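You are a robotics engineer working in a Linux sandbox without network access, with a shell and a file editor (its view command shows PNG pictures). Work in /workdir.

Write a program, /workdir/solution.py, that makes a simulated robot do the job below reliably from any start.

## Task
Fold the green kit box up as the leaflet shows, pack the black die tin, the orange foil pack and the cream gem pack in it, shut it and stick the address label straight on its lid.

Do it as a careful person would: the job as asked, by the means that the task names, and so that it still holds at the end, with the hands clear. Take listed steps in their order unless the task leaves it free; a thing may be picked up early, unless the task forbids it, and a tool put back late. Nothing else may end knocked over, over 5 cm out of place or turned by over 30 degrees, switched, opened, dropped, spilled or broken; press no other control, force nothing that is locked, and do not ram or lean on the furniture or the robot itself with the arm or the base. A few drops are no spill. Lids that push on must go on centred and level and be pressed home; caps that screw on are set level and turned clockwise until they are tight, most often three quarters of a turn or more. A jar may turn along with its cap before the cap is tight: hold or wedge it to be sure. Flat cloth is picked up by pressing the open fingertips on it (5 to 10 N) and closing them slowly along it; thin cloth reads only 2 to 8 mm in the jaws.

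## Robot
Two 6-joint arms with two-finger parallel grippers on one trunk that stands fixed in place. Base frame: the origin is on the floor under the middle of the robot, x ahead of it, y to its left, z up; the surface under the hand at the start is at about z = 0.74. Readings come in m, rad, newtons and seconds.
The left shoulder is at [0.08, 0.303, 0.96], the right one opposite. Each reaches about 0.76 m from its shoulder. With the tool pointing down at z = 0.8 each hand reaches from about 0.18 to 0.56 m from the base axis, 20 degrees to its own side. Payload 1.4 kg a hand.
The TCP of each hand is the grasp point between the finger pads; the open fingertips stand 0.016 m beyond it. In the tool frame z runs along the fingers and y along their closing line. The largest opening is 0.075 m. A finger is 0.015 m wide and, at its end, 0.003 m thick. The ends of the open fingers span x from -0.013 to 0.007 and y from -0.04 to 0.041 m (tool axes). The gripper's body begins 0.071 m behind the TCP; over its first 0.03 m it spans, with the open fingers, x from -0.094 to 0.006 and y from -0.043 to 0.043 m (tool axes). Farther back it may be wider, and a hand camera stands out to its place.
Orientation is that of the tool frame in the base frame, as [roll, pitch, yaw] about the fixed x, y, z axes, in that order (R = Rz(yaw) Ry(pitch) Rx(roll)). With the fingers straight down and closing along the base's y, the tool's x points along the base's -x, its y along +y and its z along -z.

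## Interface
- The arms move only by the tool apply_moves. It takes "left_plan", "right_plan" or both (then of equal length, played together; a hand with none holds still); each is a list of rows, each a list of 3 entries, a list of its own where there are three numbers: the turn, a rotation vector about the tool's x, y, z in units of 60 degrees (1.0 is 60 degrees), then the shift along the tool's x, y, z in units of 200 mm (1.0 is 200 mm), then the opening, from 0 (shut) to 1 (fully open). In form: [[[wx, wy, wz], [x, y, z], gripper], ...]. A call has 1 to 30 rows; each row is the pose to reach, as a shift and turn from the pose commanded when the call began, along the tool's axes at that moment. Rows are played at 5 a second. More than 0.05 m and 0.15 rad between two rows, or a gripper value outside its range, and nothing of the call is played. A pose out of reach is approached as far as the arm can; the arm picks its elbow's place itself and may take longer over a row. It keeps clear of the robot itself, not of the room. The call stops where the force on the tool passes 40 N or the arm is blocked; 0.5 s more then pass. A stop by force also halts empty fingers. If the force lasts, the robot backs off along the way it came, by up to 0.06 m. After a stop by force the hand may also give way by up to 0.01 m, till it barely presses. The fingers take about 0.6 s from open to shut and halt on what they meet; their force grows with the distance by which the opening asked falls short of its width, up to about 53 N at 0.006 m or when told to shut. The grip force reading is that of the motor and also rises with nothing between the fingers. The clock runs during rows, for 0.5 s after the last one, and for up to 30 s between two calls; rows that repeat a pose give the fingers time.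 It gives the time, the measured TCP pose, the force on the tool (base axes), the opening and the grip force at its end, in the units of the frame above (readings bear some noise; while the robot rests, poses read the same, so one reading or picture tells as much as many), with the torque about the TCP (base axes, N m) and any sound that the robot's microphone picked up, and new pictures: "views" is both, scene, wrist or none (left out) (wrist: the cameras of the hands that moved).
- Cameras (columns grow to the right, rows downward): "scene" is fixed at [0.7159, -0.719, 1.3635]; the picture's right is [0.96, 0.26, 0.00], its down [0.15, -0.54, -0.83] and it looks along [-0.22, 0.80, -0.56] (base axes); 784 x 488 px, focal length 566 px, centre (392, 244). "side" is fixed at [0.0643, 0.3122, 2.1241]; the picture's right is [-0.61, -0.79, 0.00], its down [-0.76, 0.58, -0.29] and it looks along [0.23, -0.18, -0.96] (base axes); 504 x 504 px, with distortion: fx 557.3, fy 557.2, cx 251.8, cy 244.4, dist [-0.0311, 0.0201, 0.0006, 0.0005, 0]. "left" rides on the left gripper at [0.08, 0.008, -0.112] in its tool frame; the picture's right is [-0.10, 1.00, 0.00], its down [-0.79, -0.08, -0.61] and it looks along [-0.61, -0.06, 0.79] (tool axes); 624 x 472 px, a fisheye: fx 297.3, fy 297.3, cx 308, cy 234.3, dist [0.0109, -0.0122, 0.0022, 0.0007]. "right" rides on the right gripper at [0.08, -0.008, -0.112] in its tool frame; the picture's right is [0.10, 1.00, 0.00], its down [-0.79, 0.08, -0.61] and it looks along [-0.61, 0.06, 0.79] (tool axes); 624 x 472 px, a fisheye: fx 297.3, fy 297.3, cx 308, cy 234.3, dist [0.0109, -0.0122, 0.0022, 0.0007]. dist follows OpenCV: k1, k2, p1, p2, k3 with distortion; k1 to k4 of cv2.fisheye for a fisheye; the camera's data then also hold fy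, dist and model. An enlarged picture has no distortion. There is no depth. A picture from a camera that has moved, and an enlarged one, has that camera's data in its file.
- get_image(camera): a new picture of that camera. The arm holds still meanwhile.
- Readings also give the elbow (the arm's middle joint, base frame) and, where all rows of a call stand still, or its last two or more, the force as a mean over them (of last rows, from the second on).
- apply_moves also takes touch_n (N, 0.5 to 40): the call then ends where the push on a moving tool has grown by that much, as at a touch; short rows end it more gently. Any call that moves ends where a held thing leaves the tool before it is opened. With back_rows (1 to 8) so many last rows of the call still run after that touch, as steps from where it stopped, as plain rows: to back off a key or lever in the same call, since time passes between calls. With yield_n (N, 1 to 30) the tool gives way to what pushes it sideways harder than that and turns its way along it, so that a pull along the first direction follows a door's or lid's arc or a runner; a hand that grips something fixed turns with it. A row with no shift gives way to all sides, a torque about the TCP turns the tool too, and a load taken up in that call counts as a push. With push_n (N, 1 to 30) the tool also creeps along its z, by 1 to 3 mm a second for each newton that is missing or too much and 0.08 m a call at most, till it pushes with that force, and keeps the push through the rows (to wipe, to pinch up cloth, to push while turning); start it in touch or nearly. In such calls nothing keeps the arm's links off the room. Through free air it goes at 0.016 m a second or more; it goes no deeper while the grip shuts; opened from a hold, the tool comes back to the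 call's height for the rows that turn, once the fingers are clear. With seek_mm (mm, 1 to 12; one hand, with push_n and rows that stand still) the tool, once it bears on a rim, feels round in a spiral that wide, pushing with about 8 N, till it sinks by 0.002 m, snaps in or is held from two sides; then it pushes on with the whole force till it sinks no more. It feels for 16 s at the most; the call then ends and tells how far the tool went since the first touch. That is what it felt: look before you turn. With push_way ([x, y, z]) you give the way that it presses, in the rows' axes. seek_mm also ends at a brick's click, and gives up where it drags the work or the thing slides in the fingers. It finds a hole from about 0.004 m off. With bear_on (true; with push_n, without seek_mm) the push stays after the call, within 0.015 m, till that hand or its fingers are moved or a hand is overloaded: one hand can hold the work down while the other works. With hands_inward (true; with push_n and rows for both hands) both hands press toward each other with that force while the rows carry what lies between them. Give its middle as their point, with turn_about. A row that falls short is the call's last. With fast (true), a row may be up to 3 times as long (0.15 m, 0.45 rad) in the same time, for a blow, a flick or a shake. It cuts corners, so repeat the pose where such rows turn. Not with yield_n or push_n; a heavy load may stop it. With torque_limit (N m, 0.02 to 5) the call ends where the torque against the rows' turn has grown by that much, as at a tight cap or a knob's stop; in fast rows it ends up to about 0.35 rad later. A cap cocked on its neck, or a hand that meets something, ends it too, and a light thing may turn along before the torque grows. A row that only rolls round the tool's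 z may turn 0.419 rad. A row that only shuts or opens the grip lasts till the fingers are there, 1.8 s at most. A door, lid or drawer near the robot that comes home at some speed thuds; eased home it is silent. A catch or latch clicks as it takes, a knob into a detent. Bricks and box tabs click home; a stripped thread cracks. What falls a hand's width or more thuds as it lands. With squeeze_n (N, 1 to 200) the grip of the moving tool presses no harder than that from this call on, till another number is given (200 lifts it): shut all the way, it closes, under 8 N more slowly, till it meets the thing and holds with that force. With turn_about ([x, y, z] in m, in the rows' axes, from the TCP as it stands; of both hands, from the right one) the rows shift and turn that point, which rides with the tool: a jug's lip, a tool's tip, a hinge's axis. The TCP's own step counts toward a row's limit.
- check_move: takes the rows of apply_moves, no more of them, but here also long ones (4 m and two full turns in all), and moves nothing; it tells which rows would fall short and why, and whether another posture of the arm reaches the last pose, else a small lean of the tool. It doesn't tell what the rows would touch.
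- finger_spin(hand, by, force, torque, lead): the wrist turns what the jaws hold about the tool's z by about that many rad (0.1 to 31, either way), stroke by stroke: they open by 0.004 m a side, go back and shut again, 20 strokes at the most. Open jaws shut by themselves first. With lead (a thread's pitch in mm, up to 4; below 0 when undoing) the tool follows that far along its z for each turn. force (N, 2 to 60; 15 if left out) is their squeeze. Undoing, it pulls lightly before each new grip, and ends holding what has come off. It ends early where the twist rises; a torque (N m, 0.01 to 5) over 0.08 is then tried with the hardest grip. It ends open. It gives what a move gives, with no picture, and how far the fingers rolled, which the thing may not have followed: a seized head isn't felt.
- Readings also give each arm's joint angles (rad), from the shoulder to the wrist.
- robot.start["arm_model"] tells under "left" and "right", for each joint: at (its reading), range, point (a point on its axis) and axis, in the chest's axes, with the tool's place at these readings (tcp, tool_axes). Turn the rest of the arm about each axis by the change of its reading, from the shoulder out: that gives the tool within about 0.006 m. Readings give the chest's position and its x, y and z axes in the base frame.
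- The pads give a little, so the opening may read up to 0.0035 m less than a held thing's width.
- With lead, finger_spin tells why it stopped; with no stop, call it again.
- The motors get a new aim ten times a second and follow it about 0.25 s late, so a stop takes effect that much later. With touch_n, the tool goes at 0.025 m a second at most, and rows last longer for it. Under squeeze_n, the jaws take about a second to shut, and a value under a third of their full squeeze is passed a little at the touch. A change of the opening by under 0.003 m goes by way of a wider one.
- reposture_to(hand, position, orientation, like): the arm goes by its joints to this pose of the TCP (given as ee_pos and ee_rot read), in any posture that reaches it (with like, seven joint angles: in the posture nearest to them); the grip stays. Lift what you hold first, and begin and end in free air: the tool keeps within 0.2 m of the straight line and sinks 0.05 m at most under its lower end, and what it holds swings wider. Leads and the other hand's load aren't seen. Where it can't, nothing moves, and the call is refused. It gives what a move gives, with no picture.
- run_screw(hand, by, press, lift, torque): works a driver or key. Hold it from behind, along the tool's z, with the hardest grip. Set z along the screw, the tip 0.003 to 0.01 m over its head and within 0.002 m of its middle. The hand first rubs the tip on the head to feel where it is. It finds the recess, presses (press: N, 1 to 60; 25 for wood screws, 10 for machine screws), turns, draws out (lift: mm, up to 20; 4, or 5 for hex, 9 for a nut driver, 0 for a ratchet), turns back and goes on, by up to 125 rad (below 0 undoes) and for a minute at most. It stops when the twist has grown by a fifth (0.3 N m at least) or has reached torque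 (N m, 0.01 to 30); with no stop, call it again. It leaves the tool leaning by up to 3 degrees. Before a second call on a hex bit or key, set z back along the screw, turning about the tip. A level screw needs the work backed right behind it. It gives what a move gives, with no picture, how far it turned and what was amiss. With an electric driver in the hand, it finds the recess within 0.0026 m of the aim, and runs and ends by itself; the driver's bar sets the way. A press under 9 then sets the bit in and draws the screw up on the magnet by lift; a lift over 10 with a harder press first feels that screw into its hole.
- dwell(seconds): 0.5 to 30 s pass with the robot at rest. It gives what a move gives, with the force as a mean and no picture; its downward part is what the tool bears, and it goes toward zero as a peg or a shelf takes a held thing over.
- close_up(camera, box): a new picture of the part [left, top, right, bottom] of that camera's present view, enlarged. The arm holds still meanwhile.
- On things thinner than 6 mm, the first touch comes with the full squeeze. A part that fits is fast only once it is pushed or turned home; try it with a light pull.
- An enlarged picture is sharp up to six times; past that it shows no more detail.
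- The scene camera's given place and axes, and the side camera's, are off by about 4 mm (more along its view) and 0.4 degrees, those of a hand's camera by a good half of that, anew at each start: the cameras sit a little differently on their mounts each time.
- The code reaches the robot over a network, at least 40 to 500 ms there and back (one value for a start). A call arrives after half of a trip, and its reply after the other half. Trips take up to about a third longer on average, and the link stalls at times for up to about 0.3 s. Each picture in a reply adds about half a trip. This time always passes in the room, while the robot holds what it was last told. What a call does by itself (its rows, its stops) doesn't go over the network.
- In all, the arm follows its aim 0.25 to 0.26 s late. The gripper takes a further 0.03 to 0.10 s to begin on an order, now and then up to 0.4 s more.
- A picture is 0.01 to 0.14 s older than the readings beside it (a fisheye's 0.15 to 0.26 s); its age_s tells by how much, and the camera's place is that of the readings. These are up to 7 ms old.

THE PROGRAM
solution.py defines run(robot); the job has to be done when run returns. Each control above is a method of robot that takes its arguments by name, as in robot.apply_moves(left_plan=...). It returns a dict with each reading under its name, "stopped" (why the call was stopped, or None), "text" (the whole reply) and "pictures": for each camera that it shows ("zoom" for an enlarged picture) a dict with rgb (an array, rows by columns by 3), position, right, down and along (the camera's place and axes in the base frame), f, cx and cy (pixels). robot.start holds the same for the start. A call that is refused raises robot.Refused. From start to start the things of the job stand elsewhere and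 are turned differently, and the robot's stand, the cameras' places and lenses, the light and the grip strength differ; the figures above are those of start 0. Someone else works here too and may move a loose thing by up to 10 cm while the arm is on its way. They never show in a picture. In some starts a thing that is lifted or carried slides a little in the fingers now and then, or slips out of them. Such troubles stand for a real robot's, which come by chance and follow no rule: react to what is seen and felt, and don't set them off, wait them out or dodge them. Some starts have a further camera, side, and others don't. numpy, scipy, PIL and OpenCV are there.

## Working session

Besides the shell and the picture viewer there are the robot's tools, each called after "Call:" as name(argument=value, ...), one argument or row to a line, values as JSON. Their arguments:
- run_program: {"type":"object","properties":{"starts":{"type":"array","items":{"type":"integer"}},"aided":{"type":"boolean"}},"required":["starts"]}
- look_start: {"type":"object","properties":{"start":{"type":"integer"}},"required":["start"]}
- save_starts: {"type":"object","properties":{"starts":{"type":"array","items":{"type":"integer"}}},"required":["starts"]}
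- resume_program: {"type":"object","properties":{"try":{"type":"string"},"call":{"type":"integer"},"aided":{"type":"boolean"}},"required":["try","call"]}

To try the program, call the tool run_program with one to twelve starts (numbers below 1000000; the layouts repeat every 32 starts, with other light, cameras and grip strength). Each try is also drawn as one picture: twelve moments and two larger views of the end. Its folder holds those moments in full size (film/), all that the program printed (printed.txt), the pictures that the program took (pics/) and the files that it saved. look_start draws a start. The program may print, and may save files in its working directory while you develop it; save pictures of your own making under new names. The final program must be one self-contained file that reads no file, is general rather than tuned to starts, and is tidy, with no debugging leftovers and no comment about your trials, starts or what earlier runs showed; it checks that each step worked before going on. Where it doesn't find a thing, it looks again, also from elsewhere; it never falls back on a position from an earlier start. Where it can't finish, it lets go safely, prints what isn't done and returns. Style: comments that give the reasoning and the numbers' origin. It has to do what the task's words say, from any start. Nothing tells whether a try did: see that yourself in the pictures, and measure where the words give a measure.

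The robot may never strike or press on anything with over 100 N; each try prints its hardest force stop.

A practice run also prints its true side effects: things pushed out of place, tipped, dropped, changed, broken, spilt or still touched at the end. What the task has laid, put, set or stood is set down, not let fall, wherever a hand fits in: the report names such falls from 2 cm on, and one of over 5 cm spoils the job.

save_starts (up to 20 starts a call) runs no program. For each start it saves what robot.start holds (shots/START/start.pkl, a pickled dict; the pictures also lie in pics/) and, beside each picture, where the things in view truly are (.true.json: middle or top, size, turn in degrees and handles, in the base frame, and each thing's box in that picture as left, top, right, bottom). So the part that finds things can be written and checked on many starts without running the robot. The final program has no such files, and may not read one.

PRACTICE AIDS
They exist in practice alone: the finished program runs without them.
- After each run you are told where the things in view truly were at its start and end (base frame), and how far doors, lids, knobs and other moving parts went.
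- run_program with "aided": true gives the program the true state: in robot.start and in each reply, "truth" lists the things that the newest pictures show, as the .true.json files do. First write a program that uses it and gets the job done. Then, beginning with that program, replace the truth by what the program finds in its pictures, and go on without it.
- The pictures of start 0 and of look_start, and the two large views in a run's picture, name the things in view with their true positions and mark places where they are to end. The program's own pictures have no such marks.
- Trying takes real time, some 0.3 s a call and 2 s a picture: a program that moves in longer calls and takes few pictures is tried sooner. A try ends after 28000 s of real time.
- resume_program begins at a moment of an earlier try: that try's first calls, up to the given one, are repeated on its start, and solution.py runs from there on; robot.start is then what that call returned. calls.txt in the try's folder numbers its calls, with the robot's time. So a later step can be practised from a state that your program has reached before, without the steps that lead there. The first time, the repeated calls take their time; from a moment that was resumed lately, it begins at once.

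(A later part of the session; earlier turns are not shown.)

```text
truly, at the end (base frame, m): green kit box middle [0.398, -0.032, 0.741], turned -92.0 degrees; black die tin middle [0.376, -0.06, 0.751], turned 90.0 degrees; green kit box inside top [0.402, -0.032, 0.743], turned -92.0 degrees; orange foil pack middle [0.438, -0.051, 0.752], turned 85.0 degrees; cream gem pack middle [0.387, 0.02, 0.751], turned 0.0 degrees; address label middle [0.406, -0.03, 0.81], turned -3.0 degrees; green kit box right wall top middle [0.394, -0.127, 0.811], turned to 89.9 degrees (shut 90.0, open 0.0); green kit box left wall top middle [0.402, 0.063, 0.811], turned to 88.9 degrees (shut 90.0, open 0.0); green kit box right outer wall middle [0.394, -0.13, 0.776], turned to 89.6 degrees (shut 90.0, open 0.0); green kit box left front ear middle [0.369, 0.065, 0.774], turned to 89.6 degrees (shut 90.0, open 0.0); green kit box left outer wall middle [0.402, 0.067, 0.776], turned to 89.6 degrees (shut 90.0, open 0.0); green kit box right front ear middle [0.361, -0.125, 0.774], turned to 89.5 degrees (shut 90.0, open 0.0); green kit box right inner wall middle [0.394, -0.123, 0.777], turned to 89.5 degrees (shut 90.0, open 0.0); green kit box right lid wing middle [0.403, -0.118, 0.782], turned to 92.1 degrees (shut 90.0, open 0.0); green kit box left inner wall middle [0.402, 0.06, 0.777], turned to 90.5 degrees (shut 90.0, open 0.0); green kit box left lid wing middle [0.411, 0.055, 0.782], turned to 89.2 degrees (shut 90.0, open 0.0)
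truly, parts that move: green kit box right inner wall turns from 90 (shut) to 0 (open) degrees: 0 at the start, -0.1 to 137.8 on the way, 89.5 at the end; green kit box right lid wing turns from 90 (shut) to 0 (open) degrees: 0 at the start, 0 to 161.5 on the way, 92.1 at the end; green kit box right wall top turns from 90 (shut) to 0 (open) degrees: 0 at the start, -0.7 to 90.7 on the way, 89.9 at the end; green kit box lid turns from 90 (shut) to 0 (open) degrees: 0 at the start, -5.4 to 97.8 on the way, 97.8 at the end; green kit box tuck flap turns from 90 (shut) to 0 (open) degrees: -0 at the start, -0.3 to 120.6 on the way, 81.2 at the end; green kit box right back ear turns from 90 (shut) to 0 (open) degrees: 0 at the start, 0 to 151 on the way, 89.5 at the end; green kit box right outer wall turns from 90 (shut) to 0 (open) degrees: 0 at the start, -0.1 to 90.4 on the way, 89.6 at the end; green kit box right front ear turns from 90 (shut) to 0 (open) degrees: -0 at the start, -52.8 to 164.7 on the way, 89.5 at the end

start 40: the program ran to its end; ended at 776 s after 488 calls; force stops 0; side effects: none; picture: runs/106_start40/film.png
truly, at the start (base frame, m): green kit box middle [0.382, -0.088, 0.741], turned -123.0 degrees; black die tin middle [0.44, 0.419, 0.757], turned 1.0 degrees; green kit box inside top [0.385, -0.091, 0.743], turned -123.0 degrees; orange foil pack middle [0.435, 0.324, 0.758], turned -3.0 degrees; cream gem pack middle [0.43, 0.234, 0.757], turned -7.0 degrees; address label middle [0.437, -0.481, 0.815], turned -91.0 degrees; green kit box front wall middle [0.302, -0.036, 0.741], turned to 0.0 degrees (shut 90.0, open 0.0); green kit box right front ear middle [0.236, -0.139, 0.741], turned to -0.0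 degrees (shut 90.0, open 0.0); green kit box left front ear middle [0.37, 0.066, 0.741], turned to -0.0 degrees (shut 90.0, open 0.0); green kit box right outer wall middle [0.309, -0.2, 0.741], turned to 0.0 degrees (shut 90.0, open 0.0); green kit box back wall middle [0.463, -0.141, 0.741], turned to -0.0 degrees (shut 90.0, open 0.0); green kit box left outer wall middle [0.455, 0.023, 0.741], turned to 0.0 degrees (shut 90.0, open 0.0); kit goods board middle [0.435, 0.324, 0.744], turned -3.0 degrees; green kit box right wall top middle [0.289, -0.231, 0.741], turned to 0.0 degrees (shut 90.0, open 0.0); green kit box left inner wall middle [0.496, 0.086, 0.741], turned to 0.0 degrees (shut 90.0, open 0.0); green kit box left wall top middle [0.475, 0.055, 0.741], turned to 0.0 degrees (shut 90.0, open 0.0)
truly, at the end (base frame, m): green kit box middle [0.394, -0.041, 0.741], turned -92.0 degrees; black die tin middle [0.372, -0.064, 0.751], turned -90.0 degrees; green kit box inside top [0.398, -0.042, 0.743], turned -92.0 degrees; orange foil pack middle [0.433, -0.061, 0.752], turned -93.0 degrees; cream gem pack middle [0.385, 0.015, 0.751], turned 179.0 degrees; address label middle [0.401, -0.04, 0.81], turned -2.0 degrees; green kit box left wall top middle [0.397, 0.054, 0.811], turned to 87.4 degrees (shut 90.0, open 0.0); green kit box right wall top middle [0.391, -0.137, 0.811], turned to 89.3 degrees (shut 90.0, open 0.0); green kit box left front ear middle [0.363, 0.055, 0.775], turned to 89.5 degrees (shut 90.0, open 0.0); green kit box left outer wall middle [0.397, 0.057, 0.776], turned to 89.6 degrees (shut 90.0, open 0.0); green kit box right outer wall middle [0.391, -0.14, 0.776], turned to 89.6 degrees (shut 90.0, open 0.0); green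 kit box left inner wall middle [0.397, 0.05, 0.777], turned to 92.0 degrees (shut 90.0, open 0.0); green kit box right inner wall middle [0.391, -0.133, 0.777], turned to 90.1 degrees (shut 90.0, open 0.0); green kit box left lid wing middle [0.405, 0.046, 0.782], turned to 89.2 degrees (shut 90.0, open 0.0); green kit box right lid wing middle [0.4, -0.129, 0.782], turned to 90.3 degrees (shut 90.0, open 0.0); green kit box right back ear middle [0.428, -0.138, 0.777], turned to 89.5 degrees (shut 90.0, open 0.0)
truly, parts that move: green kit box front wall turns from 90 (shut) to 0 (open) degrees: 0 at the start, 0 to 149.4 on the way, 90.3 at the end; green kit box right front ear turns from 90 (shut) to 0 (open) degrees: -0 at the start, -37.6 to 163.3 on the way, 89.5 at the end; green kit box left front ear turns from 90 (shut) to 0 (open) degrees: -0 at the start, -37.6 to 164.8 on the way, 89.5 at the end; green kit box right outer wall turns from 90 (shut) to 0 (open) degrees: 0 at the start, -0.1 to 90.4 on the way, 89.6 at the end; green kit box back wall turns from 90 (shut) to 0 (open) degrees: -0 at the start, -0.1 to 89.6 on the way, 84.3 at the end; green kit box left outer wall turns from 90 (shut) to 0 (open) degrees: 0 at the start, -0.1 to 90.4 on the way, 89.6 at the end; green kit box right wall top turns from 90 (shut) to 0 (open) degrees: 0 at the start, -0.7 to 89.9 on the way, 89.3 at the end; green kit box left inner wall turns from 90 (shut) to 0 (open) degrees: 0 at the start, 0 to 137.1 on the way, 92 at the end

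start 71: the program ran to its end; ended at 787 s after 488 calls; force stops 0; side effects: none; picture: runs/106_start71/film.png
truly, at the start (base frame, m): green kit box middle [0.427, 0.077, 0.741], turned -115.0 degrees; black die tin middle [0.474, 0.565, 0.757], turned 8.0 degrees; green kit box inside top [0.431, 0.076, 0.743], turned -115.0 degrees; orange foil pack middle [0.482, 0.47, 0.758], turned 5.0 degrees; cream gem pack middle [0.489, 0.38, 0.757], turned 1.0 degrees; address label middle [0.383, -0.275, 0.815], turned -114.0 degrees; label feeder middle [0.418, -0.291, 0.777], turned -114.0 degrees; green kit box right inner wall middle [0.338, -0.111, 0.741], turned to 0.0 degrees (shut 90.0, open 0.0); green kit box right wall top middle [0.354, -0.077, 0.741], turned to 0.0 degrees (shut 90.0, open 0.0); kit goods board middle [0.482, 0.47, 0.744], turned 5.0 degrees; green kit box right back ear middle [0.461, -0.074, 0.741], turned to 0.0 degrees (shut 90.0, open 0.0); green kit box right outer wall middle [0.371, -0.043, 0.741], turned to 0.0 degrees (shut 90.0, open 0.0); green kit box right lid wing middle [0.552, -0.106, 0.741], turned to 0.0 degrees (shut 90.0, open 0.0); green kit box right front ear middle [0.289, 0.007, 0.741], turned to -0.0 degrees (shut 90.0, open 0.0); green kit box left front ear middle [0.394, 0.229, 0.741], turned to -0.0 degrees (shut 90.0, open 0.0)
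truly, at the end (base frame, m): green kit box middle [0.405, 0.012, 0.741], turned -102.0 degrees; black die tin middle [0.375, -0.008, 0.751], turned -103.0 degrees; green kit box inside top [0.409, 0.011, 0.743], turned -102.0 degrees; orange foil pack middle [0.44, -0.017, 0.752], turned -105.0 degrees; cream gem pack middle [0.4, 0.063, 0.751], turned 170.0 degrees; address label middle [0.413, 0.011, 0.81], turned -13.0 degrees; green kit box right wall top middle [0.385, -0.081, 0.811], turned to 89.3 degrees (shut 90.0, open 0.0); green kit box left wall top middle [0.426, 0.105, 0.811], turned to 89.0 degrees (shut 90.0, open 0.0); label feeder middle [0.418, -0.291, 0.777], turned -114.0 degrees; green kit box left front ear middle [0.393, 0.112, 0.775], turned to 89.5 degrees (shut 90.0, open 0.0); green kit box right outer wall middle [0.384, -0.084, 0.776], turned to 89.6 degrees (shut 90.0, open 0.0); green kit box right back ear middle [0.421, -0.089, 0.777], turned to 89.5 degrees (shut 90.0, open 0.0); green kit box right lid wing middle [0.395, -0.075, 0.782], turned to 90.5 degrees (shut 90.0, open 0.0); green kit box right inner wall middle [0.386, -0.077, 0.777], turned to 90.1 degrees (shut 90.0, open 0.0); green kit box left outer wall middle [0.426, 0.108, 0.776], turned to 89.6 degrees (shut 90.0, open 0.0); green kit box right front ear middle [0.352, -0.074, 0.775], turned to 89.5 degrees (shut 90.0, open 0.0)
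truly, parts that move: green kit box right inner wall turns from 90 (shut) to 0 (open) degrees: 0 at the start, 0 to 139.7 on the way, 90.1 at the end; green kit box right wall top turns from 90 (shut) to 0 (open) degrees: 0 at the start, -1 to 90.5 on the way, 89.3 at the end; green kit box right back ear turns from 90 (shut) to 0 (open) degrees: 0 at the start, 0 to 152 on the way, 89.5 at the end; green kit box right outer wall turns from 90 (shut) to 0 (open) degrees: 0 at the start, -0.1 to 90.5 on the way, 89.6 at the end; green kit box right lid wing turns from 90 (shut) to 0 (open) degrees: 0 at the start, 0 to 158.7 on the way, 90.5 at the end; green kit box right front ear turns from 90 (shut) to 0 (open) degrees: -0 at the start, -43.9 to 163 on the way, 89.5 at the end; green kit box left front ear turns from 90 (shut) to 0 (open) degrees: -0 at the start, -43.9 to 166.1 on the way, 89.5 at the end; green kit box front wall turns from 90 (shut) to 0 (open) degrees: 0 at the start, 0 to 150.9 on the way, 90.2 at the end

start 76: the program ran to its end; ended at 718 s after 487 calls; force stops 0; side effects: none; picture: runs/106_start76/film.png
truly, at the start (base frame, m): green kit box middle [0.442, 0.122, 0.741], turned -112.0 degrees; black die tin middle [0.517, 0.478, 0.757], turned -61.0 degrees; green kit box inside top [0.446, 0.12, 0.743], turned -112.0 degrees; orange foil pack middle [0.431, 0.437, 0.758], turned -65.0 degrees; cream gem pack middle [0.349, 0.399, 0.757], turned -68.0 degrees; address label middle [0.452, -0.346, 0.815], turned -87.0 degrees; green kit box right front ear middle [0.308, 0.045, 0.741], turned to -0.0 degrees (shut 90.0, open 0.0); green kit box right wall top middle [0.377, -0.036, 0.741], turned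 to 0.0 degrees (shut 90.0, open 0.0); green kit box right inner wall middle [0.363, -0.071, 0.741], turned to 0.0 degrees (shut 90.0, open 0.0); green kit box right outer wall middle [0.391, -0.001, 0.741], turned to 0.0 degrees (shut 90.0, open 0.0); green kit box left front ear middle [0.401, 0.271, 0.741], turned to -0.0 degrees (shut 90.0, open 0.0); green kit box front wall middle [0.354, 0.158, 0.741], turned to 0.0 degrees (shut 90.0, open 0.0); green kit box right back ear middle [0.483, -0.028, 0.741], turned to 0.0 degrees (shut 90.0, open 0.0); green kit box left outer wall middle [0.493, 0.245, 0.741], turned to 0.0 degrees (shut 90.0, open 0.0); kit goods board middle [0.431, 0.437, 0.744], turned -65.0 degrees; green kit box left wall top middle [0.507, 0.28, 0.741], turned to 0.0 degrees (shut 90.0, open 0.0)
truly, at the end (base frame, m): green kit box middle [0.379, 0.016, 0.741], turned -89.0 degrees; black die tin middle [0.357, -0.004, 0.751], turned 90.0 degrees; orange foil pack middle [0.417, -0.005, 0.752], turned 89.0 degrees; address label middle [0.387, 0.018, 0.81], turned 1.0 degrees; green kit box right wall top middle [0.381, -0.079, 0.811], turned to 88.9 degrees (shut 90.0, open 0.0); green kit box left wall top middle [0.376, 0.112, 0.811], turned to 88.4 degrees (shut 90.0, open 0.0); green kit box right front ear middle [0.347, -0.08, 0.775], turned to 89.5 degrees (shut 90.0, open 0.0); green kit box left front ear middle [0.343, 0.111, 0.775], turned to 89.5 degrees (shut 90.0, open 0.0); green kit box left outer wall middle [0.376, 0.115, 0.776], turned to 89.6 degrees (shut 90.0, open 0.0); green kit box right outer wall middle [0.381, -0.082, 0.776], turned to 89.6 degrees (shut 90.0, open 0.0); green kit box left inner wall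 middle [0.377, 0.108, 0.777], turned to 91.0 degrees (shut 90.0, open 0.0); green kit box right inner wall middle [0.381, -0.075, 0.777], turned to 90.5 degrees (shut 90.0, open 0.0); green kit box right lid wing middle [0.389, -0.071, 0.782], turned to 89.2 degrees (shut 90.0, open 0.0); green kit box left lid wing middle [0.385, 0.104, 0.782], turned to 89.2 degrees (shut 90.0, open 0.0); green kit box left back ear middle [0.413, 0.112, 0.777], turned to 89.5 degrees (shut 90.0, open 0.0); green kit box right back ear middle [0.418, -0.078, 0.777], turned to 89.5 degrees (shut 90.0, open 0.0)
truly, parts that move: green kit box right front ear turns from 90 (shut) to 0 (open) degrees: -0 at the start, -27.9 to 166.5 on the way, 89.5 at the end; green kit box right wall top turns from 90 (shut) to 0 (open) degrees: 0 at the start, -1.1 to 89.4 on the way, 88.9 at the end; green kit box right inner wall turns from 90 (shut) to 0 (open) degrees: 0 at the start, -0.1 to 136.7 on the way, 90.5 at the end; green kit box right outer wall turns from 90 (shut) to 0 (open) degrees: 0 at the start, -0.1 to 90.4 on the way, 89.6 at the end; green kit box left front ear turns from 90 (shut) to 0 (open) degrees: -0 at the start, -27.9 to 166.7 on the way, 89.5 at the end; green kit box front wall turns from 90 (shut) to 0 (open) degrees: 0 at the start, 0 to 147.1 on the way, 90.2 at the end; green kit box right back ear turns from 90 (shut) to 0 (open) degrees: 0 at the start, 0 to 152.2 on the way, 89.5 at the end; green kit box left outer wall turns from 90 (shut) to 0 (open) degrees: 0 at the start, -0.1 to 90.4 on the way, 89.6 at the end

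start 82: the program ran to its end; ended at 887 s after 549 calls; force stops 0; side effects: none; picture: runs/106_start82/film.png
truly, at the start (base frame, m): green kit box middle [0.41, 0.061, 0.741], turned -141.0 degrees; black die tin middle [0.44, 0.338, 0.757], turned -147.0 degrees; green kit box inside top [0.412, 0.058, 0.743], turned -141.0 degrees; orange foil pack middle [0.394, 0.422, 0.758], turned -151.0 degrees; cream gem pack middle [0.35, 0.501, 0.757], turned -155.0 degrees; address label middle [0.382, -0.333, 0.815], turned -58.0 degrees; label feeder middle [0.414, -0.313, 0.777], turned -58.0 degrees; kit goods board middle [0.394, 0.422, 0.744], turned -151.0 degrees; green kit box right lid wing middle [0.441, -0.158, 0.741], turned to 0.0 degrees (shut 90.0, open 0.0); green kit box right back ear middle [0.373, -0.089, 0.741], turned to 0.0 degrees (shut 90.0, open 0.0); green kit box right inner wall middle [0.247, -0.068, 0.741], turned to 0.0 degrees (shut 90.0, open 0.0); green kit box right wall top middle [0.276, -0.045, 0.741], turned to 0.0 degrees (shut 90.0, open 0.0); green kit box right outer wall middle [0.306, -0.022, 0.741], turned to 0.0 degrees (shut 90.0, open 0.0); green kit box tuck flap middle [0.585, -0.159, 0.741], turned to -0.0 degrees (shut 90.0, open 0.0); green kit box lid middle [0.529, -0.088, 0.741], turned to 0.0 degrees (shut 90.0, open 0.0); blue t-shirt middle [0.709, -0.409, 0.778], its own corners (two of the hem, then the upper outer ends) [[0.755, -0.429, 0.745], [0.689, -0.427, 0.745], [0.619, -0.436, 0.745], [0.78, -0.373, 0.745]], the middle of its top edge [0.671, -0.417, 0.8], 18% lying open
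truly, at the end (base frame, m): green kit box middle [0.388, 0.007, 0.741], turned -90.0 degrees; black die tin middle [0.364, -0.016, 0.751], turned 91.0 degrees; green kit box inside top [0.392, 0.007, 0.743], turned -90.0 degrees; orange foil pack middle [0.427, -0.013, 0.752], turned 88.0 degrees; cream gem pack middle [0.372, 0.058, 0.751], turned 2.0 degrees; address label middle [0.395, 0.009, 0.81], turned -1.0 degrees; green kit box right wall top middle [0.388, -0.088, 0.811], turned to 90.0 degrees (shut 90.0, open 0.0); green kit box left wall top middle [0.388, 0.102, 0.811], turned to 85.1 degrees (shut 90.0, open 0.0); green kit box right front ear middle [0.355, -0.088, 0.774], turned to 89.6 degrees (shut 90.0, open 0.0); green kit box right outer wall middle [0.388, -0.092, 0.776], turned to 89.6 degrees (shut 90.0, open 0.0); green kit box right inner wall middle [0.388, -0.085, 0.777], turned to 89.4 degrees (shut 90.0, open 0.0); green kit box right lid wing middle [0.397, -0.079, 0.782], turned to 91.7 degrees (shut 90.0, open 0.0); green kit box left front ear middle [0.355, 0.102, 0.774], turned to 89.6 degrees (shut 90.0, open 0.0); green kit box left outer wall middle [0.388, 0.105, 0.776], turned to 89.6 degrees (shut 90.0, open 0.0); green kit box left inner wall middle [0.388, 0.098, 0.777], turned to 94.3 degrees (shut 90.0, open 0.0); green kit box right back ear middle [0.425, -0.088, 0.777], turned to 89.5 degrees (shut 90.0, open 0.0)
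truly, parts that move: green kit box right lid wing turns from 90 (shut) to 0 (open) degrees: 0 at the start, 0 to 160.8 on the way, 91.7 at the end; green kit box right back ear turns from 90 (shut) to 0 (open) degrees: 0 at the start, 0 to 152 on the way, 89.5 at the end; green kit box right inner wall turns from 90 (shut) to 0 (open) degrees: 0 at the start, 0 to 139.6 on the way, 89.4 at the end; green kit box right wall top turns from 90 (shut) to 0 (open) degrees: 0 at the start, -1.2 to 91.2 on the way, 90 at the end; green kit box right outer wall turns from 90 (shut) to 0 (open) degrees: 0 at the start, -0.1 to 90.4 on the way, 89.6 at the end; green kit box tuck flap turns from 90 (shut) to 0 (open) degrees: -0 at the start, -0.3 to 119.7 on the way, 81.2 at the end; green kit box lid turns from 90 (shut) to 0 (open) degrees: 0 at the start, -4.1 to 97.8 on the way, 97.8 at the end; green kit box front wall turns from 90 (shut) to 0 (open) degrees: 0 at the start, 0 to 150.2 on the way, 90.7 at the end

start 35: the program ran to its end; ended at 909 s after 491 calls; force stops 0; side effects: none; picture: runs/106_start35/film.png
truly, at the start (base frame, m): green kit box middle [0.371, -0.043, 0.741], turned -143.0 degrees; black die tin middle [0.471, 0.326, 0.757], turned -73.0 degrees; green kit box inside top [0.373, -0.047, 0.743], turned -143.0 degrees; orange foil pack middle [0.378, 0.305, 0.758], turned -77.0 degrees; cream gem pack middle [0.29, 0.285, 0.757], turned -81.0 degrees; address label middle [0.404, -0.398, 0.815], turned -91.0 degrees; green kit box right outer wall middle [0.264, -0.123, 0.741], turned to 0.0 degrees (shut 90.0, open 0.0); green kit box right back ear middle [0.329, -0.193, 0.741], turned to 0.0 degrees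 (shut 90.0, open 0.0); green kit box right wall top middle [0.234, -0.145, 0.741], turned to 0.0 degrees (shut 90.0, open 0.0); green kit box back wall middle [0.428, -0.121, 0.741], turned to -0.0 degrees (shut 90.0, open 0.0); green kit box right front ear middle [0.216, -0.04, 0.741], turned to -0.0 degrees (shut 90.0, open 0.0); green kit box front wall middle [0.314, 0.033, 0.741], turned to 0.0 degrees (shut 90.0, open 0.0); kit goods board middle [0.378, 0.305, 0.744], turned -77.0 degrees; green kit box right inner wall middle [0.204, -0.167, 0.741], turned to 0.0 degrees (shut 90.0, open 0.0); green kit box left front ear middle [0.413, 0.106, 0.741], turned to -0.0 degrees (shut 90.0, open 0.0); green kit box right lid wing middle [0.394, -0.264, 0.741], turned to 0.0 degrees (shut 90.0, open 0.0)
truly, at the end (base frame, m): green kit box middle [0.386, -0.031, 0.741], turned -93.0 degrees; black die tin middle [0.363, -0.057, 0.751], turned 92.0 degrees; green kit box inside top [0.39, -0.031, 0.743], turned -93.0 degrees; orange foil pack middle [0.426, -0.056, 0.752], turned 85.0 degrees; cream gem pack middle [0.377, 0.021, 0.751], turned 179.0 degrees; address label middle [0.395, -0.029, 0.81], turned -4.0 degrees; green kit box left wall top middle [0.392, 0.064, 0.811], turned to 88.3 degrees (shut 90.0, open 0.0); green kit box right wall top middle [0.381, -0.126, 0.811], turned to 89.0 degrees (shut 90.0, open 0.0); green kit box left front ear middle [0.358, 0.066, 0.775], turned to 89.6 degrees (shut 90.0, open 0.0); green kit box left outer wall middle [0.392, 0.067, 0.776], turned to 89.6 degrees (shut 90.0, open 0.0); green kit box right outer wall middle [0.381, -0.13, 0.776], turned to 89.6 degrees (shut 90.0, open 0.0); green kit box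 right front ear middle [0.348, -0.124, 0.775], turned to 89.5 degrees (shut 90.0, open 0.0); green kit box left inner wall middle [0.391, 0.06, 0.777], turned to 91.1 degrees (shut 90.0, open 0.0); green kit box left lid wing middle [0.398, 0.056, 0.782], turned to 89.5 degrees (shut 90.0, open 0.0); green kit box right inner wall middle [0.382, -0.122, 0.777], turned to 90.4 degrees (shut 90.0, open 0.0); green kit box right lid wing middle [0.389, -0.118, 0.782], turned to 90.3 degrees (shut 90.0, open 0.0)
truly, parts that move: green kit box right outer wall turns from 90 (shut) to 0 (open) degrees: 0 at the start, -0.1 to 90.4 on the way, 89.6 at the end; green kit box right back ear turns from 90 (shut) to 0 (open) degrees: 0 at the start, 0 to 150.4 on the way, 89.5 at the end; green kit box right wall top turns from 90 (shut) to 0 (open) degrees: 0 at the start, -0.5 to 89.9 on the way, 89 at the end; green kit box back wall turns from 90 (shut) to 0 (open) degrees: -0 at the start, -0.1 to 90.1 on the way, 85.8 at the end; green kit box right front ear turns from 90 (shut) to 0 (open) degrees: -0 at the start, -55.7 to 163.1 on the way, 89.5 at the end; green kit box front wall turns from 90 (shut) to 0 (open) degrees: 0 at the start, 0 to 154.3 on the way, 90.3 at the end; green kit box right inner wall turns from 90 (shut) to 0 (open) degrees: 0 at the start, 0 to 138.7 on the way, 90.4 at the end; green kit box left front ear turns from 90 (shut) to 0 (open) degrees: -0 at the start, -55.7 to 163 on the way, 89.6 at the end

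start 61: the program ran to its end; ended at 862 s after 582 calls; force stops 1, the hardest at 40 N; side effects: none; picture: runs/106_start61/film.png
truly, at the start (base frame, m): green kit box middle [0.379, -0.026, 0.741], turned -83.0 degrees; black die tin middle [0.502, 0.383, 0.757], turned -82.0 degrees; green kit box inside top [0.383, -0.025, 0.743], turned -83.0 degrees; orange foil pack middle [0.407, 0.377, 0.758], turned -86.0 degrees; cream gem pack middle [0.317, 0.371, 0.757], turned -90.0 degrees; address label middle [0.458, -0.334, 0.815], turned -95.0 degrees; green kit box front wall middle [0.284, -0.037, 0.741], turned to 0.0 degrees (shut 90.0, open 0.0); green kit box left front ear middle [0.271, 0.085, 0.741], turned to -0.0 degrees (shut 90.0, open 0.0); green kit box right front ear middle [0.299, -0.158, 0.741], turned to -0.0 degrees (shut 90.0, open 0.0); green kit box left inner wall middle [0.355, 0.181, 0.741], turned to 0.0 degrees (shut 90.0, open 0.0); green kit box left wall top middle [0.359, 0.144, 0.741], turned to 0.0 degrees (shut 90.0, open 0.0); green kit box left outer wall middle [0.364, 0.106, 0.741], turned to 0.0 degrees (shut 90.0, open 0.0); green kit box right outer wall middle [0.394, -0.158, 0.741], turned to 0.0 degrees (shut 90.0, open 0.0); kit goods board middle [0.407, 0.377, 0.744], turned -86.0 degrees; green kit box back wall middle [0.474, -0.014, 0.741], turned to -0.0 degrees (shut 90.0, open 0.0); green kit box right wall top middle [0.399, -0.195, 0.741], turned to 0.0 degrees (shut 90.0, open 0.0)
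truly, at the end (base frame, m): green kit box middle [0.379, 0.013, 0.741], turned -90.0 degrees; black die tin middle [0.357, -0.012, 0.751], turned 91.0 degrees; green kit box inside top [0.383, 0.013, 0.743], turned -90.0 degrees; orange foil pack middle [0.42, -0.007, 0.752], turned 88.0 degrees; cream gem pack middle [0.364, 0.061, 0.751], turned -179.0 degrees; address label middle [0.387, 0.013, 0.81], turned 0.0 degrees; green kit box left wall top middle [0.379, 0.109, 0.811], turned to 87.6 degrees (shut 90.0, open 0.0); green kit box right wall top middle [0.379, -0.082, 0.811], turned to 89.5 degrees (shut 90.0, open 0.0); green kit box left front ear middle [0.346, 0.108, 0.774], turned to 89.6 degrees (shut 90.0, open 0.0); green kit box left outer wall middle [0.379, 0.112, 0.776], turned to 89.6 degrees (shut 90.0, open 0.0); green kit box right outer wall middle [0.379, -0.085, 0.776], turned to 89.6 degrees (shut 90.0, open 0.0); green kit box right front ear middle [0.346, -0.082, 0.774], turned to 89.6 degrees (shut 90.0, open 0.0); green kit box left inner wall middle [0.379, 0.105, 0.777], turned to 91.8 degrees (shut 90.0, open 0.0); green kit box left lid wing middle [0.387, 0.101, 0.782], turned to 89.2 degrees (shut 90.0, open 0.0); green kit box right inner wall middle [0.379, -0.078, 0.777], turned to 89.9 degrees (shut 90.0, open 0.0); green kit box right lid wing middle [0.387, -0.074, 0.782], turned to 90.3 degrees (shut 90.0, open 0.0)
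truly, parts that move: green kit box front wall turns from 90 (shut) to 0 (open) degrees: 0 at the start, 0 to 152.4 on the way, 90.4 at the end; green kit box left front ear turns from 90 (shut) to 0 (open) degrees: -0 at the start, -49.5 to 164.3 on the way, 89.6 at the end; green kit box right front ear turns from 90 (shut) to 0 (open) degrees: -0 at the start, -49.5 to 165.7 on the way, 89.6 at the end; green kit box left inner wall turns from 90 (shut) to 0 (open) degrees: 0 at the start, 0 to 137.5 on the way, 91.8 at the end; green kit box left wall top turns from 90 (shut) to 0 (open) degrees: 0 at the start, -4.5 to 88.6 on the way, 87.6 at the end; green kit box left outer wall turns from 90 (shut) to 0 (open) degrees: 0 at the start, -0.1 to 90.4 on the way, 89.6 at the end; green kit box right outer wall turns from 90 (shut) to 0 (open) degrees: 0 at the start, -0.1 to 90.4 on the way, 89.6 at the end; green kit box back wall turns from 90 (shut) to 0 (open) degrees: -0 at the start, -0.2 to 89 on the way, 85.5 at the end
```

```bash
cd /workdir; for s in 91 123; do echo "#### $s"; grep -n "==\|STOP\|Trouble\|FAILED\|target\|drag\|!" runs/106_start$s/log.txt | cut -c1-170 | head -50; done; echo; echo '#### 80'; sed -n '/== lock_left/,$p' runs/106_start80/log.txt | cut -c1-200
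```

```text
#### 91
4:target (390,20,-90) edge 228 wall 636.0 label (410,-276) -118
5:target (365,20,-106) edge 228 wall 636.0 label (410,-276) -118
6:== survey call 49 t 51
7:drag -60 (-30,14)
9:drag -60 (-23,-9.0)
11:drag -60 (-36,-9.0)
13:drag -29 (-23,-7.3)
15:== place_blank call 77 t 103
46:== prise_sides call 127 t 203
47:drag 36 (45,18)
49:drag 10 (4.6,5.1)
51:drag 15 (7.2,7.0)
53:drag 16 (20,5.4)
75:== raise_front_wall call 189 t 323
111:== turn_in_ears call 246 t 435
126:  ! 268 ['stopped in row 6 (right hand): the force on the tool passed its limit at 45 N (the readings are from after the stop); the commanded pose is now the measured
127:  STOP lift_wall 1578 Blocked('stopped in row 6 (right hand): the force on the tool passed its limit at 45 N (the readings are from after the stop); the commanded pos
131:  ! 276 ['stopped in row 6 (right hand): the force on the tool passed its limit at 40 N (the readings are from after the stop); the commanded pose is now the measured
132:  STOP lift_wall 1578 Blocked('stopped in row 6 (right hand): the force on the tool passed its limit at 40 N (the readings are from after the stop); the commanded pos
136:  ! 284 ['stopped in row 6 (right hand): the force on the tool passed its limit at 40 N (the readings are from after the stop); the commanded pose is now the measured
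137:  STOP lift_wall 1578 Blocked('stopped in row 6 (right hand): the force on the tool passed its limit at 40 N (the readings are from after the stop); the commanded pos
141:  ! 292 ['stopped in row 6 (right hand): the force on the tool passed its limit at 45 N (the readings are from after the stop); the commanded pose is now the measured
142:  STOP lift_wall 1578 Blocked('stopped in row 6 (right hand): the force on the tool passed its limit at 45 N (the readings are from after the stop); the commanded pos
146:FAILED Unfinished('the tabs of the right outer wall do not click home') ['lock_right:1648', 'lock_wall:1637']
147:== failed call 299 t 507
#### 123
4:target (405,120,-90) edge 228 wall 636.0 label (410,-280) -114
5:target (365,20,-106) edge 228 wall 636.0 label (410,-280) -114
6:== survey call 49 t 40
7:drag -60 (-29,17)
9:drag -60 (-11,-8.1)
11:drag -6 (17,-9.9)
13:== place_blank call 70 t 78
44:== prise_sides call 120 t 163
45:drag 34 (36,81)
47:drag -14 (18,81)
49:drag 5 (2.0,-25)
51:drag -1 (-0.5,20)
73:== raise_front_wall call 182 t 274
109:== turn_in_ears call 239 t 376
110:drag -30 (-36,-81)
112:drag 17 (-18,-63)
114:drag -10 (18,45)
116:drag 8 (-15,-27)
118:drag 0 (6.2,18)
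130:  ! 289 ["right hand out of reach, approached as far as the arm can: row 3 (row 3: the arm would meet the robot's body; short by 0.021 m and 0.07 rad)"]
131:  STOP hold_down 1347 Blocked("right hand out of reach, approached as far as the arm can: row 3 (row 3: the arm would meet the robot's body; short by 0.021 m and 0.07
144:  ! 310 ["right hand out of reach, approached as far as the arm can: row 7 (row 7: the arm would meet the robot's body; short by 0.022 m and 0.0 rad)"]
145:  STOP hold_down 1346 Blocked("right hand out of reach, approached as far as the arm can: row 7 (row 7: the arm would meet the robot's body; short by 0.022 m and 0.0 
158:  ! 331 ["right hand out of reach, approached as far as the arm can: row 8 (row 8: the arm would meet the robot's body; short by 0.017 m and 0.0 rad)"]
159:  STOP hold_down 1346 Blocked("right hand out of reach, approached as far as the arm can: row 8 (row 8: the arm would meet the robot's body; short by 0.017 m and 0.0 
172:  ! 352 ["right hand out of reach, approached as far as the arm can: row 8 (row 8: the arm would meet the robot's body; short by 0.022 m and 0.0 rad)"]
173:  STOP hold_down 1346 Blocked("right hand out of reach, approached as far as the arm can: row 8 (row 8: the arm would meet the robot's body; short by 0.022 m and 0.0 
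186:  ! 373 ["right hand out of reach, approached as far as the arm can: row 9 (row 9: the arm would meet the robot's body; short by 0.024 m and 0.0 rad)"]
187:  STOP hold_down 1346 Blocked("right hand out of reach, approached as far as the arm can: row 9 (row 9: the arm would meet the robot's body; short by 0.024 m and 0.0 
191:FAILED Unfinished('the back wall does not come upright') ['lock_right:1645', 'raise_back_wall:1517']
192:== failed call 380 t 563

#### 80
== lock_left call 312 t 475
  . 314 find_good L (-413,31,135) e(-0.4,1,-0.2) r0 F(2,-3,-2) w0.0
 spot 316 die tin True (325,598,9.0,55)  err (12,-8.1,0.0) -1.2
  . 317 pick L (-581,-70,62) e(0.2,-0.6,1.7) r0 F(0,-1,1) w74.5
 spot 319 die tin True (321,595,20,55)  err (7.9,-11,11) -1.4
  . 320 pick L (-578,-74,23) e(1.1,0.1,1.5) r0 F(0,-0,2) w74.5
  . 321 pick L (-578,-74,23) e(0.6,-0.4,0.8) r0 F(4,-3,3) w50.9
  . 322 lay L (-578,-74,38) e(0.8,-1.2,-1.8) r0 F(1,0,-3) w50.9
 in_hand 324 (-0.0,7.0,-0.1,-1.4,0.3,-1.7) (0.0,0.0,0.0,0.0,0.0,0.0) pitch 16 err (6.9,-12,10) -1.5
  ! 325 ['stopped in row 13 (left hand): the held thing left the tool; the commanded pose is now the measured one']
  STOP lay 1865 Dropped('stopped in row 13 (left hand): the held thing left the tool; the commanded pose is now the measured one')
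  . 325 lay L (29,-10,99) e(-449,-29,3) r77 F(-1,-1,0) w0.0
Trouble with the die tin: stopped in row 13 (left hand): the held thing left the tool; the commanded pose is now the measured one.
  . 326 put_back L (-420,-39,110) e(-0.7,1.2,-1.4) r0 F(1,0,-2) w8.0
  . 328 find_good L (-584,-69,135) e(0.4,0.9,0.7) r0 F(3,-3,-1) w0.0
 spot 330 die tin False (318,592,30,55)  err (2.9,83,13) 27.5
  . 331 find_good L (-413,31,135) e(-1.3,0.7,0.8) r0 F(2,-4,-1) w0.0
 spot 333 die tin False (318,592,30,55)  err (2.9,83,13) 27.5
  . 334 find_good L (-323,-76,135) e(-1.8,-0.5,-0.7) r0 F(0,-2,-1) w0.0
 spot 336 die tin False (318,592,30,55)  err (2.9,83,13) 27.5
  . 337 find_good L (-526,-93,135) e(-0.8,-0.4,-0.3) r0 F(2,-2,-1) w0.0
 spot 339 die tin False (318,592,30,55)  err (2.9,83,13) 27.5
  . 340 find_good L (-302,88,135) e(1.6,-0.7,0.5) r0 F(0,2,1) w0.0
 spot 342 die tin False (318,592,30,55)  err (2.9,83,13) 27.5
  . 343 find_good L (-491,43,135) e(-1.4,0.2,1.9) r0 F(-2,1,-0) w0.0
 spot 345 die tin False (318,592,30,55)  err (2.9,83,13) 27.5
  . 346 find_good L (-224,29,135) e(-1,2.2,1) r0 F(-1,-3,-0) w0.0
 spot 348 die tin False (318,592,30,55)  err (2.9,83,13) 27.5
  . 349 find_good L (-398,108,135) e(-1.8,-1.6,-1) r0 F(-1,3,-1) w0.0
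 spot 351 die tin False (318,592,30,55)  err (2.9,83,13) 27.5
  . 352 find_good L (-554,-43,135) e(0.7,0,1) r0 F(3,-2,0) w0.0
 spot 354 die tin False (318,592,30,55)  err (2.9,83,13) 27.5
  . 355 find_good L (25,-20,125) e(1.4,1.1,0.6) r0 F(-4,-3,-1) w0.0
 look 359 0.73 990 (396,17,-90) err (-1.6,13,-6.2) Rfrontear 85/90
 spot 359 die tin False (318,592,30,55)  err (2.9,83,13) 27.5
  . 360 find_good L (66,-19,125) e(1.1,0.5,0.8) r0 F(-5,-3,-1) w0.0
 look 364 0.71 879 (396,17,-90) err (-1.7,12,-6.1) Rfrontear 84/90
 spot 364 die tin False (318,592,30,55)  err (2.9,83,13) 27.5
  . 365 find_good L (-14,-19,125) e(-2,-0.1,-0.8) r1 F(3,3,0) w0.0
 look 369 0.72 1078 (396,17,-90) err (-1.6,13,-6.6) Lfrontear 86/90 Lwalltop 86/90 Linner 93/89
 spot 369 die tin False (318,592,30,55)  err (2.9,83,13) 27.5
FAILED Unfinished('the die tin is nowhere to be seen') ['pack_goods:1712', 'pack:1718', 'find_good:1802']
== failed call 369 t 545
```

```bash
cd /workdir; cat src/6_pack.py; for s in 112 63 89 40 71 76 82 35 61; do echo "#### $s"; grep "STOP\|Trouble\|FAILED\|stopped" runs/106_start$s/log.txt | grep -v "left the tool" | cut -c1-170; done
```

```text
BOARD = 9  # the height of the board that the goods lie on
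HALF_TURN = flat_pose(0, 0, 180)


class Good:
    """One of the goods: its model, and where and how it goes into the box.

    The jaws close across its width. The hand's bulk is on the side away from its camera, so
    the hand is pitched to clear the side wall; lean tilts it toward the robot, or away, so
    that the thick roots of the fingers pass the back and the front wall. It is lowered by
    slide to the left of its spot, so that it pushes a neighbour aside and does not land on it.
    """

    def __init__(self, name, size, has_colour, squeeze, spot, pitches, lean, slide=0):
        self.name, self.size, self.squeeze = name, size, squeeze
        self.spot, self.pitches, self.lean, self.slide = spot, pitches, lean, slide
        # Rounded edges take about 1.5 mm off its outline.
        self.model, self.seen = slab(size[0] - 1.5, size[1] - 1.5, size[2], has_colour, is_ground), False

    def is_in(self, arm):
        return abs(arm.width + 1 - self.size[1]) < 4  # the pads give about a mm

    def corners(self, place):
        return carry(place, [(*corner, z) for corner in self.model.outlines[0] for z in (0, self.size[2])])


def kit_goods():
    """Side by side they leave room for the fingers, and for the wings and the flap at the walls."""
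    return [Good('die tin', (95, 52, 16), is_tin, 50, (25, -16), (16, 34), -6),
            Good('foil pack', (110, 34, 18), is_foil, 30, (18, 38), (16, 34), 17),
            Good('gem pack', (44, 60, 16), is_gem, 30, (-50, -12), (8, 20), -5, 11)]


class Packing(Folding):
    """Laying the goods on the box's floor, with the left hand."""

    def pack_goods(self):
        self.park(self.right, x=260)
        for good in kit_goods():
            self.pack(good)
        self.rest()

    def pack(self, good):
        for _ in range(6):
            try:
                self.find_good(good)
                corners = carry(inverse(self.box.place), good.corners(good.model.place))
                # The wings come down 84 mm from the middle, the flap 55 mm in front of it.
                if (abs(corners - (0, 3, 30)) < (82, 58, 38)).all():
                    return
                self.lay(good, self.pick(good))
            except (Blocked, Dropped) as reason:
                print(f'Trouble with the {good.name}: {reason}.')
                self.put_back(good)
        raise Unfinished(f'the {good.name} is not in the box')

    def put_back(self, good):
        """After a mishap, open the jaws; if they still hold the good, first take it back."""
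        arm = self.left
        if good.is_in(arm) and arm.goal.width == 0:
            grasp = good.grasp.but(width=0)
            self.go({arm: self.way_to(grasp.shifted(Z * 15))})
            self.go({arm: [grasp]}, step=5)
        wide = arm.goal.but(width=min(JAWS, arm.width + 8))
        self.go({arm: [wide, wide, self.over(wide)]}, squeeze_n=200)
        self.rig.sync(arm)

    def spot_good(self, good, view, near, radius):
        """Search round a spot; tells if the good's colour, size and edges are there."""
        model, before, fits = good.model, good.model.place, []
        for model.around in (is_lining, is_dull, is_ground):
            model.place = flat_pose(*near, 0, BOARD / 2)
            score, found = model.search([view], radius, range(0, 180, 6), 3), model.place
            for turn in (0, 90) if score > 0.45 else ():  # with its sides the gem pack looks square
                model.place = found @ flat_pose(0, 0, turn)
                share, count, _ = model.fit([view], np.array([1, 1, 8, 8, 8, 5]),
                                            reaches=(16, 12, 8, 5, 3, 2), cover=self.box)
                # A like-coloured part of another good comes to a sum of 1.2 at most.
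                if share + score > 1.23 and count > 16 and -8 < model.place[2, 3] < 26:
                    fits.append((share + score, model.place, model.around))
        if not fits:
            model.place = before
            return False
        _, place, model.around = max(fits, key=lambda fit: fit[0])
        # One picture tells the height to about 4 mm; what the good lies on tells it better.
        beside = view.colours(carry(place, good.corners(np.eye(4))[None, ::2] * 1.25))[0]
        height = (place[2, 3] if place[2, 3] > 16 else 0 if is_wood(beside).sum() > 2
                  else 3 if is_card(beside).sum() > 1 else BOARD)
        ray = place[:3, 3] - view.eye
        centre = view.eye + ray * (height - view.eye[2]) / ray[2]
        model.place = flat_pose(*centre[:2], yaw_of(place), height)
        model.fit([view], LYING * 3, reaches=(5, 3, 2), cover=self.box)
        good.seen = True
        return True

    def shows(self, good, view):
        """Whether the box's floor is covered where the good was laid, as far as that is in view."""
        half = np.linspace(-0.35, 0.35, 9)
        top = carry(good.model.place, grid(half * good.size[0], half * good.size[1], good.size[2]))
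        colours, top = view.colours(top).reshape(-1, 3), top.reshape(-1, 3)
        seen = view.sees(top) & (self.box.cast(self.box.frames(), view.eye, top)[1] > norm(top - view.eye))
        return seen.mean() > 0.6 and is_lining(colours)[seen].mean() < 0.2

    def gate(self):
        """Left of the box, clear of its wing: the hand turns only outside of this pose."""
        return self.at((-240, -10, 110), (-16, 0), -X, None)

    def find_good(self, good):
        """Look where the good was last, then over the left of the table and into the box."""
        arm, box = self.left, self.box.place[:2, 3]
        # Searched 180 mm round each, these spots cover all that the left hand reaches beside the box.
        spots = [(400, 420), (260, 330), (260, 500), (500, 320), (460, 520), (370, 250), (560, 430),
                 (340, 560), box]
        for x, y in [good.model.place[:2, 3]] + spots if good.seen else spots:
            # In the box glare and shade are strong, and change with the angle of view.
            in_box = y - box[1] < 200
            goals = ([self.at((good.spot[0] + along, -20, 125), (-12, -6), -X) for along in (0, 40, -40)]
                     if in_box else [self.overlook(arm, (x, y))])
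            shown = False
            for goal in goals:
                self.go({arm: self.way_to(goal)}, rest=1)
                views = self.views() if in_box else [self.rig.view('left')]
                if in_box:
                    self.track(views, {})
                    shown |= norm(good.model.place[:2, 3] - box) < 80 and self.shows(good, views[0])
                if self.spot_good(good, views[0], (x, y), 180):
                    return
            if shown:  # against its neighbours it has too few edges to be fitted
                return
        raise Unfinished(f'the {good.name} is nowhere to be seen')

    def way_to(self, goal):
        """The left hand's path to a goal, through the gate if just one end is over the box."""
        path = self.travel(self.left, goal)
        inside = [carry(inverse(self.box.place), end.tool[:3, 3])[0] > -150 for end in path[:2]]
        return path[:1] + [self.gate()] * int(inside[0] != inside[1]) + path[1:]

    def plan_grasp(self, good):
        """The grasp in reach that is most like the hand's pose in the box."""
        least, most = good.pitches
        choices = []
        for place in (good.model.place, good.model.place @ HALF_TURN):
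            for pitch in range(least - 8, most + 9, 4):
                for roll in range(-12, 13, 3):
                    grasp = aim(place, (-1, 0, 3 + abs(sin(roll)) * good.size[1] / 6), (-pitch, roll), -X,
                                min(JAWS, good.size[1] + 22), (6, 0, 16))
                    camera = carry(grasp.tool, (105, 0, -130))  # is to stay 80 mm from the trunk
                    cost = (abs(pitch - least) + 3 * abs(roll) + 3 * max(0, least - pitch, pitch - most)
                            + max(0, TRUNK + 80 - camera[0]))
                    choices.append((cost, grasp))
        for _, grasp in sorted(choices, key=lambda choice: choice[0]):
            bulk = (part[2 * len(FINGER_BALLS):] for part in self.left.balls(grasp))
            # The balls are about 15 mm larger than the parts that they cover.
            if (self.left.reaches(grasp, grasp.shifted(Z * 50)) and self.box.overlap(*bulk) < 15
                    and self.clears_wall(self.left, grasp)):
                return grasp
        raise Unfinished(f'the {good.name} is out of reach')

    def pick(self, good):
        """Take the good up; gives its pose in the tool's frame."""
        arm = self.left
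        for _ in range(4):  # it may be moved while the hand is on its way
            grasp, before = self.plan_grasp(good), good.model.place
            self.go({arm: self.way_to(grasp.shifted(Z * 50))}, rest=1)
            if not self.spot_good(good, self.rig.view('left'), before[:2, 3], 120):
                self.find_good(good)
            elif norm(good.model.place[:2, 3] - before[:2, 3]) < 15:
                break
        grasp = good.grasp = self.plan_grasp(good)
        self.go({arm: [grasp.shifted(Z * 25), grasp]}, step=12)
        self.go({arm: [grasp.but(width=0)]}, squeeze_n=good.squeeze)
        if not good.is_in(arm):
            raise Blocked(f'the jaws missed the {good.name}')
        # The pads square the good to themselves, and centre it between them.
        held = inverse(arm.tool) @ good.model.place
        held = held @ HALF_TURN if held[0, 0] > 0 else held
        pitch = atan(held[2, 0], -held[0, 0])
        return pose(rotation(Y * (180 + pitch)), held[:3, 3] * (1, 0, 1))

    def lay(self, good, held):
        arm, (x, y), wide = self.left, good.spot, good.size[1] + 5

        def there(z, part=1, along=x - good.slide):
            # Where the hand cannot be pitched as it needs, the good comes down on one end first.
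            pitch = atan(held[2, 0], -held[0, 0])
            tilt = rotation(X * good.lean * part) @ rotation(Y * (pitch - np.clip(pitch, *good.pitches)))
            spot = pose(tilt, (along, y * part - 10 * (1 - part), 0))
            spot[2, 3] = 3 + z - good.corners(spot)[:, 2].min()
            return Goal(self.box.place @ spot @ inverse(held), 0)

        self.go({arm: [self.over(arm.goal, 40)]}, rest=1, carrying=True)
        held = self.in_hand(good, held)
        self.go({arm: [self.over(arm.goal, 100), there(95, 0, -240), there(90, 0, x)]}, rest=1, carrying=True)
        held = self.in_hand(good, held)
        self.go({arm: [there(55, 0.5), there(20)]}, carrying=True)
        self.go({arm: [there(5), there(4, along=x), there(1, along=x)]}, step=5)
        if self.miss(arm)[2] > 7:
            raise Blocked(f'the {good.name} does not come down on the floor')
        good.model.place = self.box.place @ flat_pose(x, y, 0, 3)
        self.go({arm: [arm.goal.but(width=wide)]}, squeeze_n=200)
        self.go({arm: [there(z, part, x).but(width=wide) for z, part in ((25, 1), (60, 0.5), (100, 0))]})

    def in_hand(self, good, held):
        """See whether the good has slid or swung between the pads, which is all that it can do."""
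        arm, view = self.left, self.rig.view('left')
        if not good.is_in(arm):
            raise Dropped('it is no longer in the jaws')
        good.model.place = arm.tool @ held
        share, count, _ = good.model.fit([view], np.array([0.5, 5, 0.5, 12, 0.5, 2]),
                                         reaches=(24, 12, 8, 5, 3, 2))
        return inverse(arm.tool) @ good.model.place if share > 0.65 and count > 12 else held
#### 112
#### 63
#### 89
#### 40
#### 71
#### 76
#### 82
#### 35
#### 61
  ! 240 ['stopped in row 1 (left hand): the force on the tool passed its limit at 40 N (the readings are from after the stop); the commanded pose is now the measured one'
  STOP pinch 973 Blocked('stopped in row 1 (left hand): the force on the tool passed its limit at 40 N (the readings are from after the stop); the commanded pose is no
```

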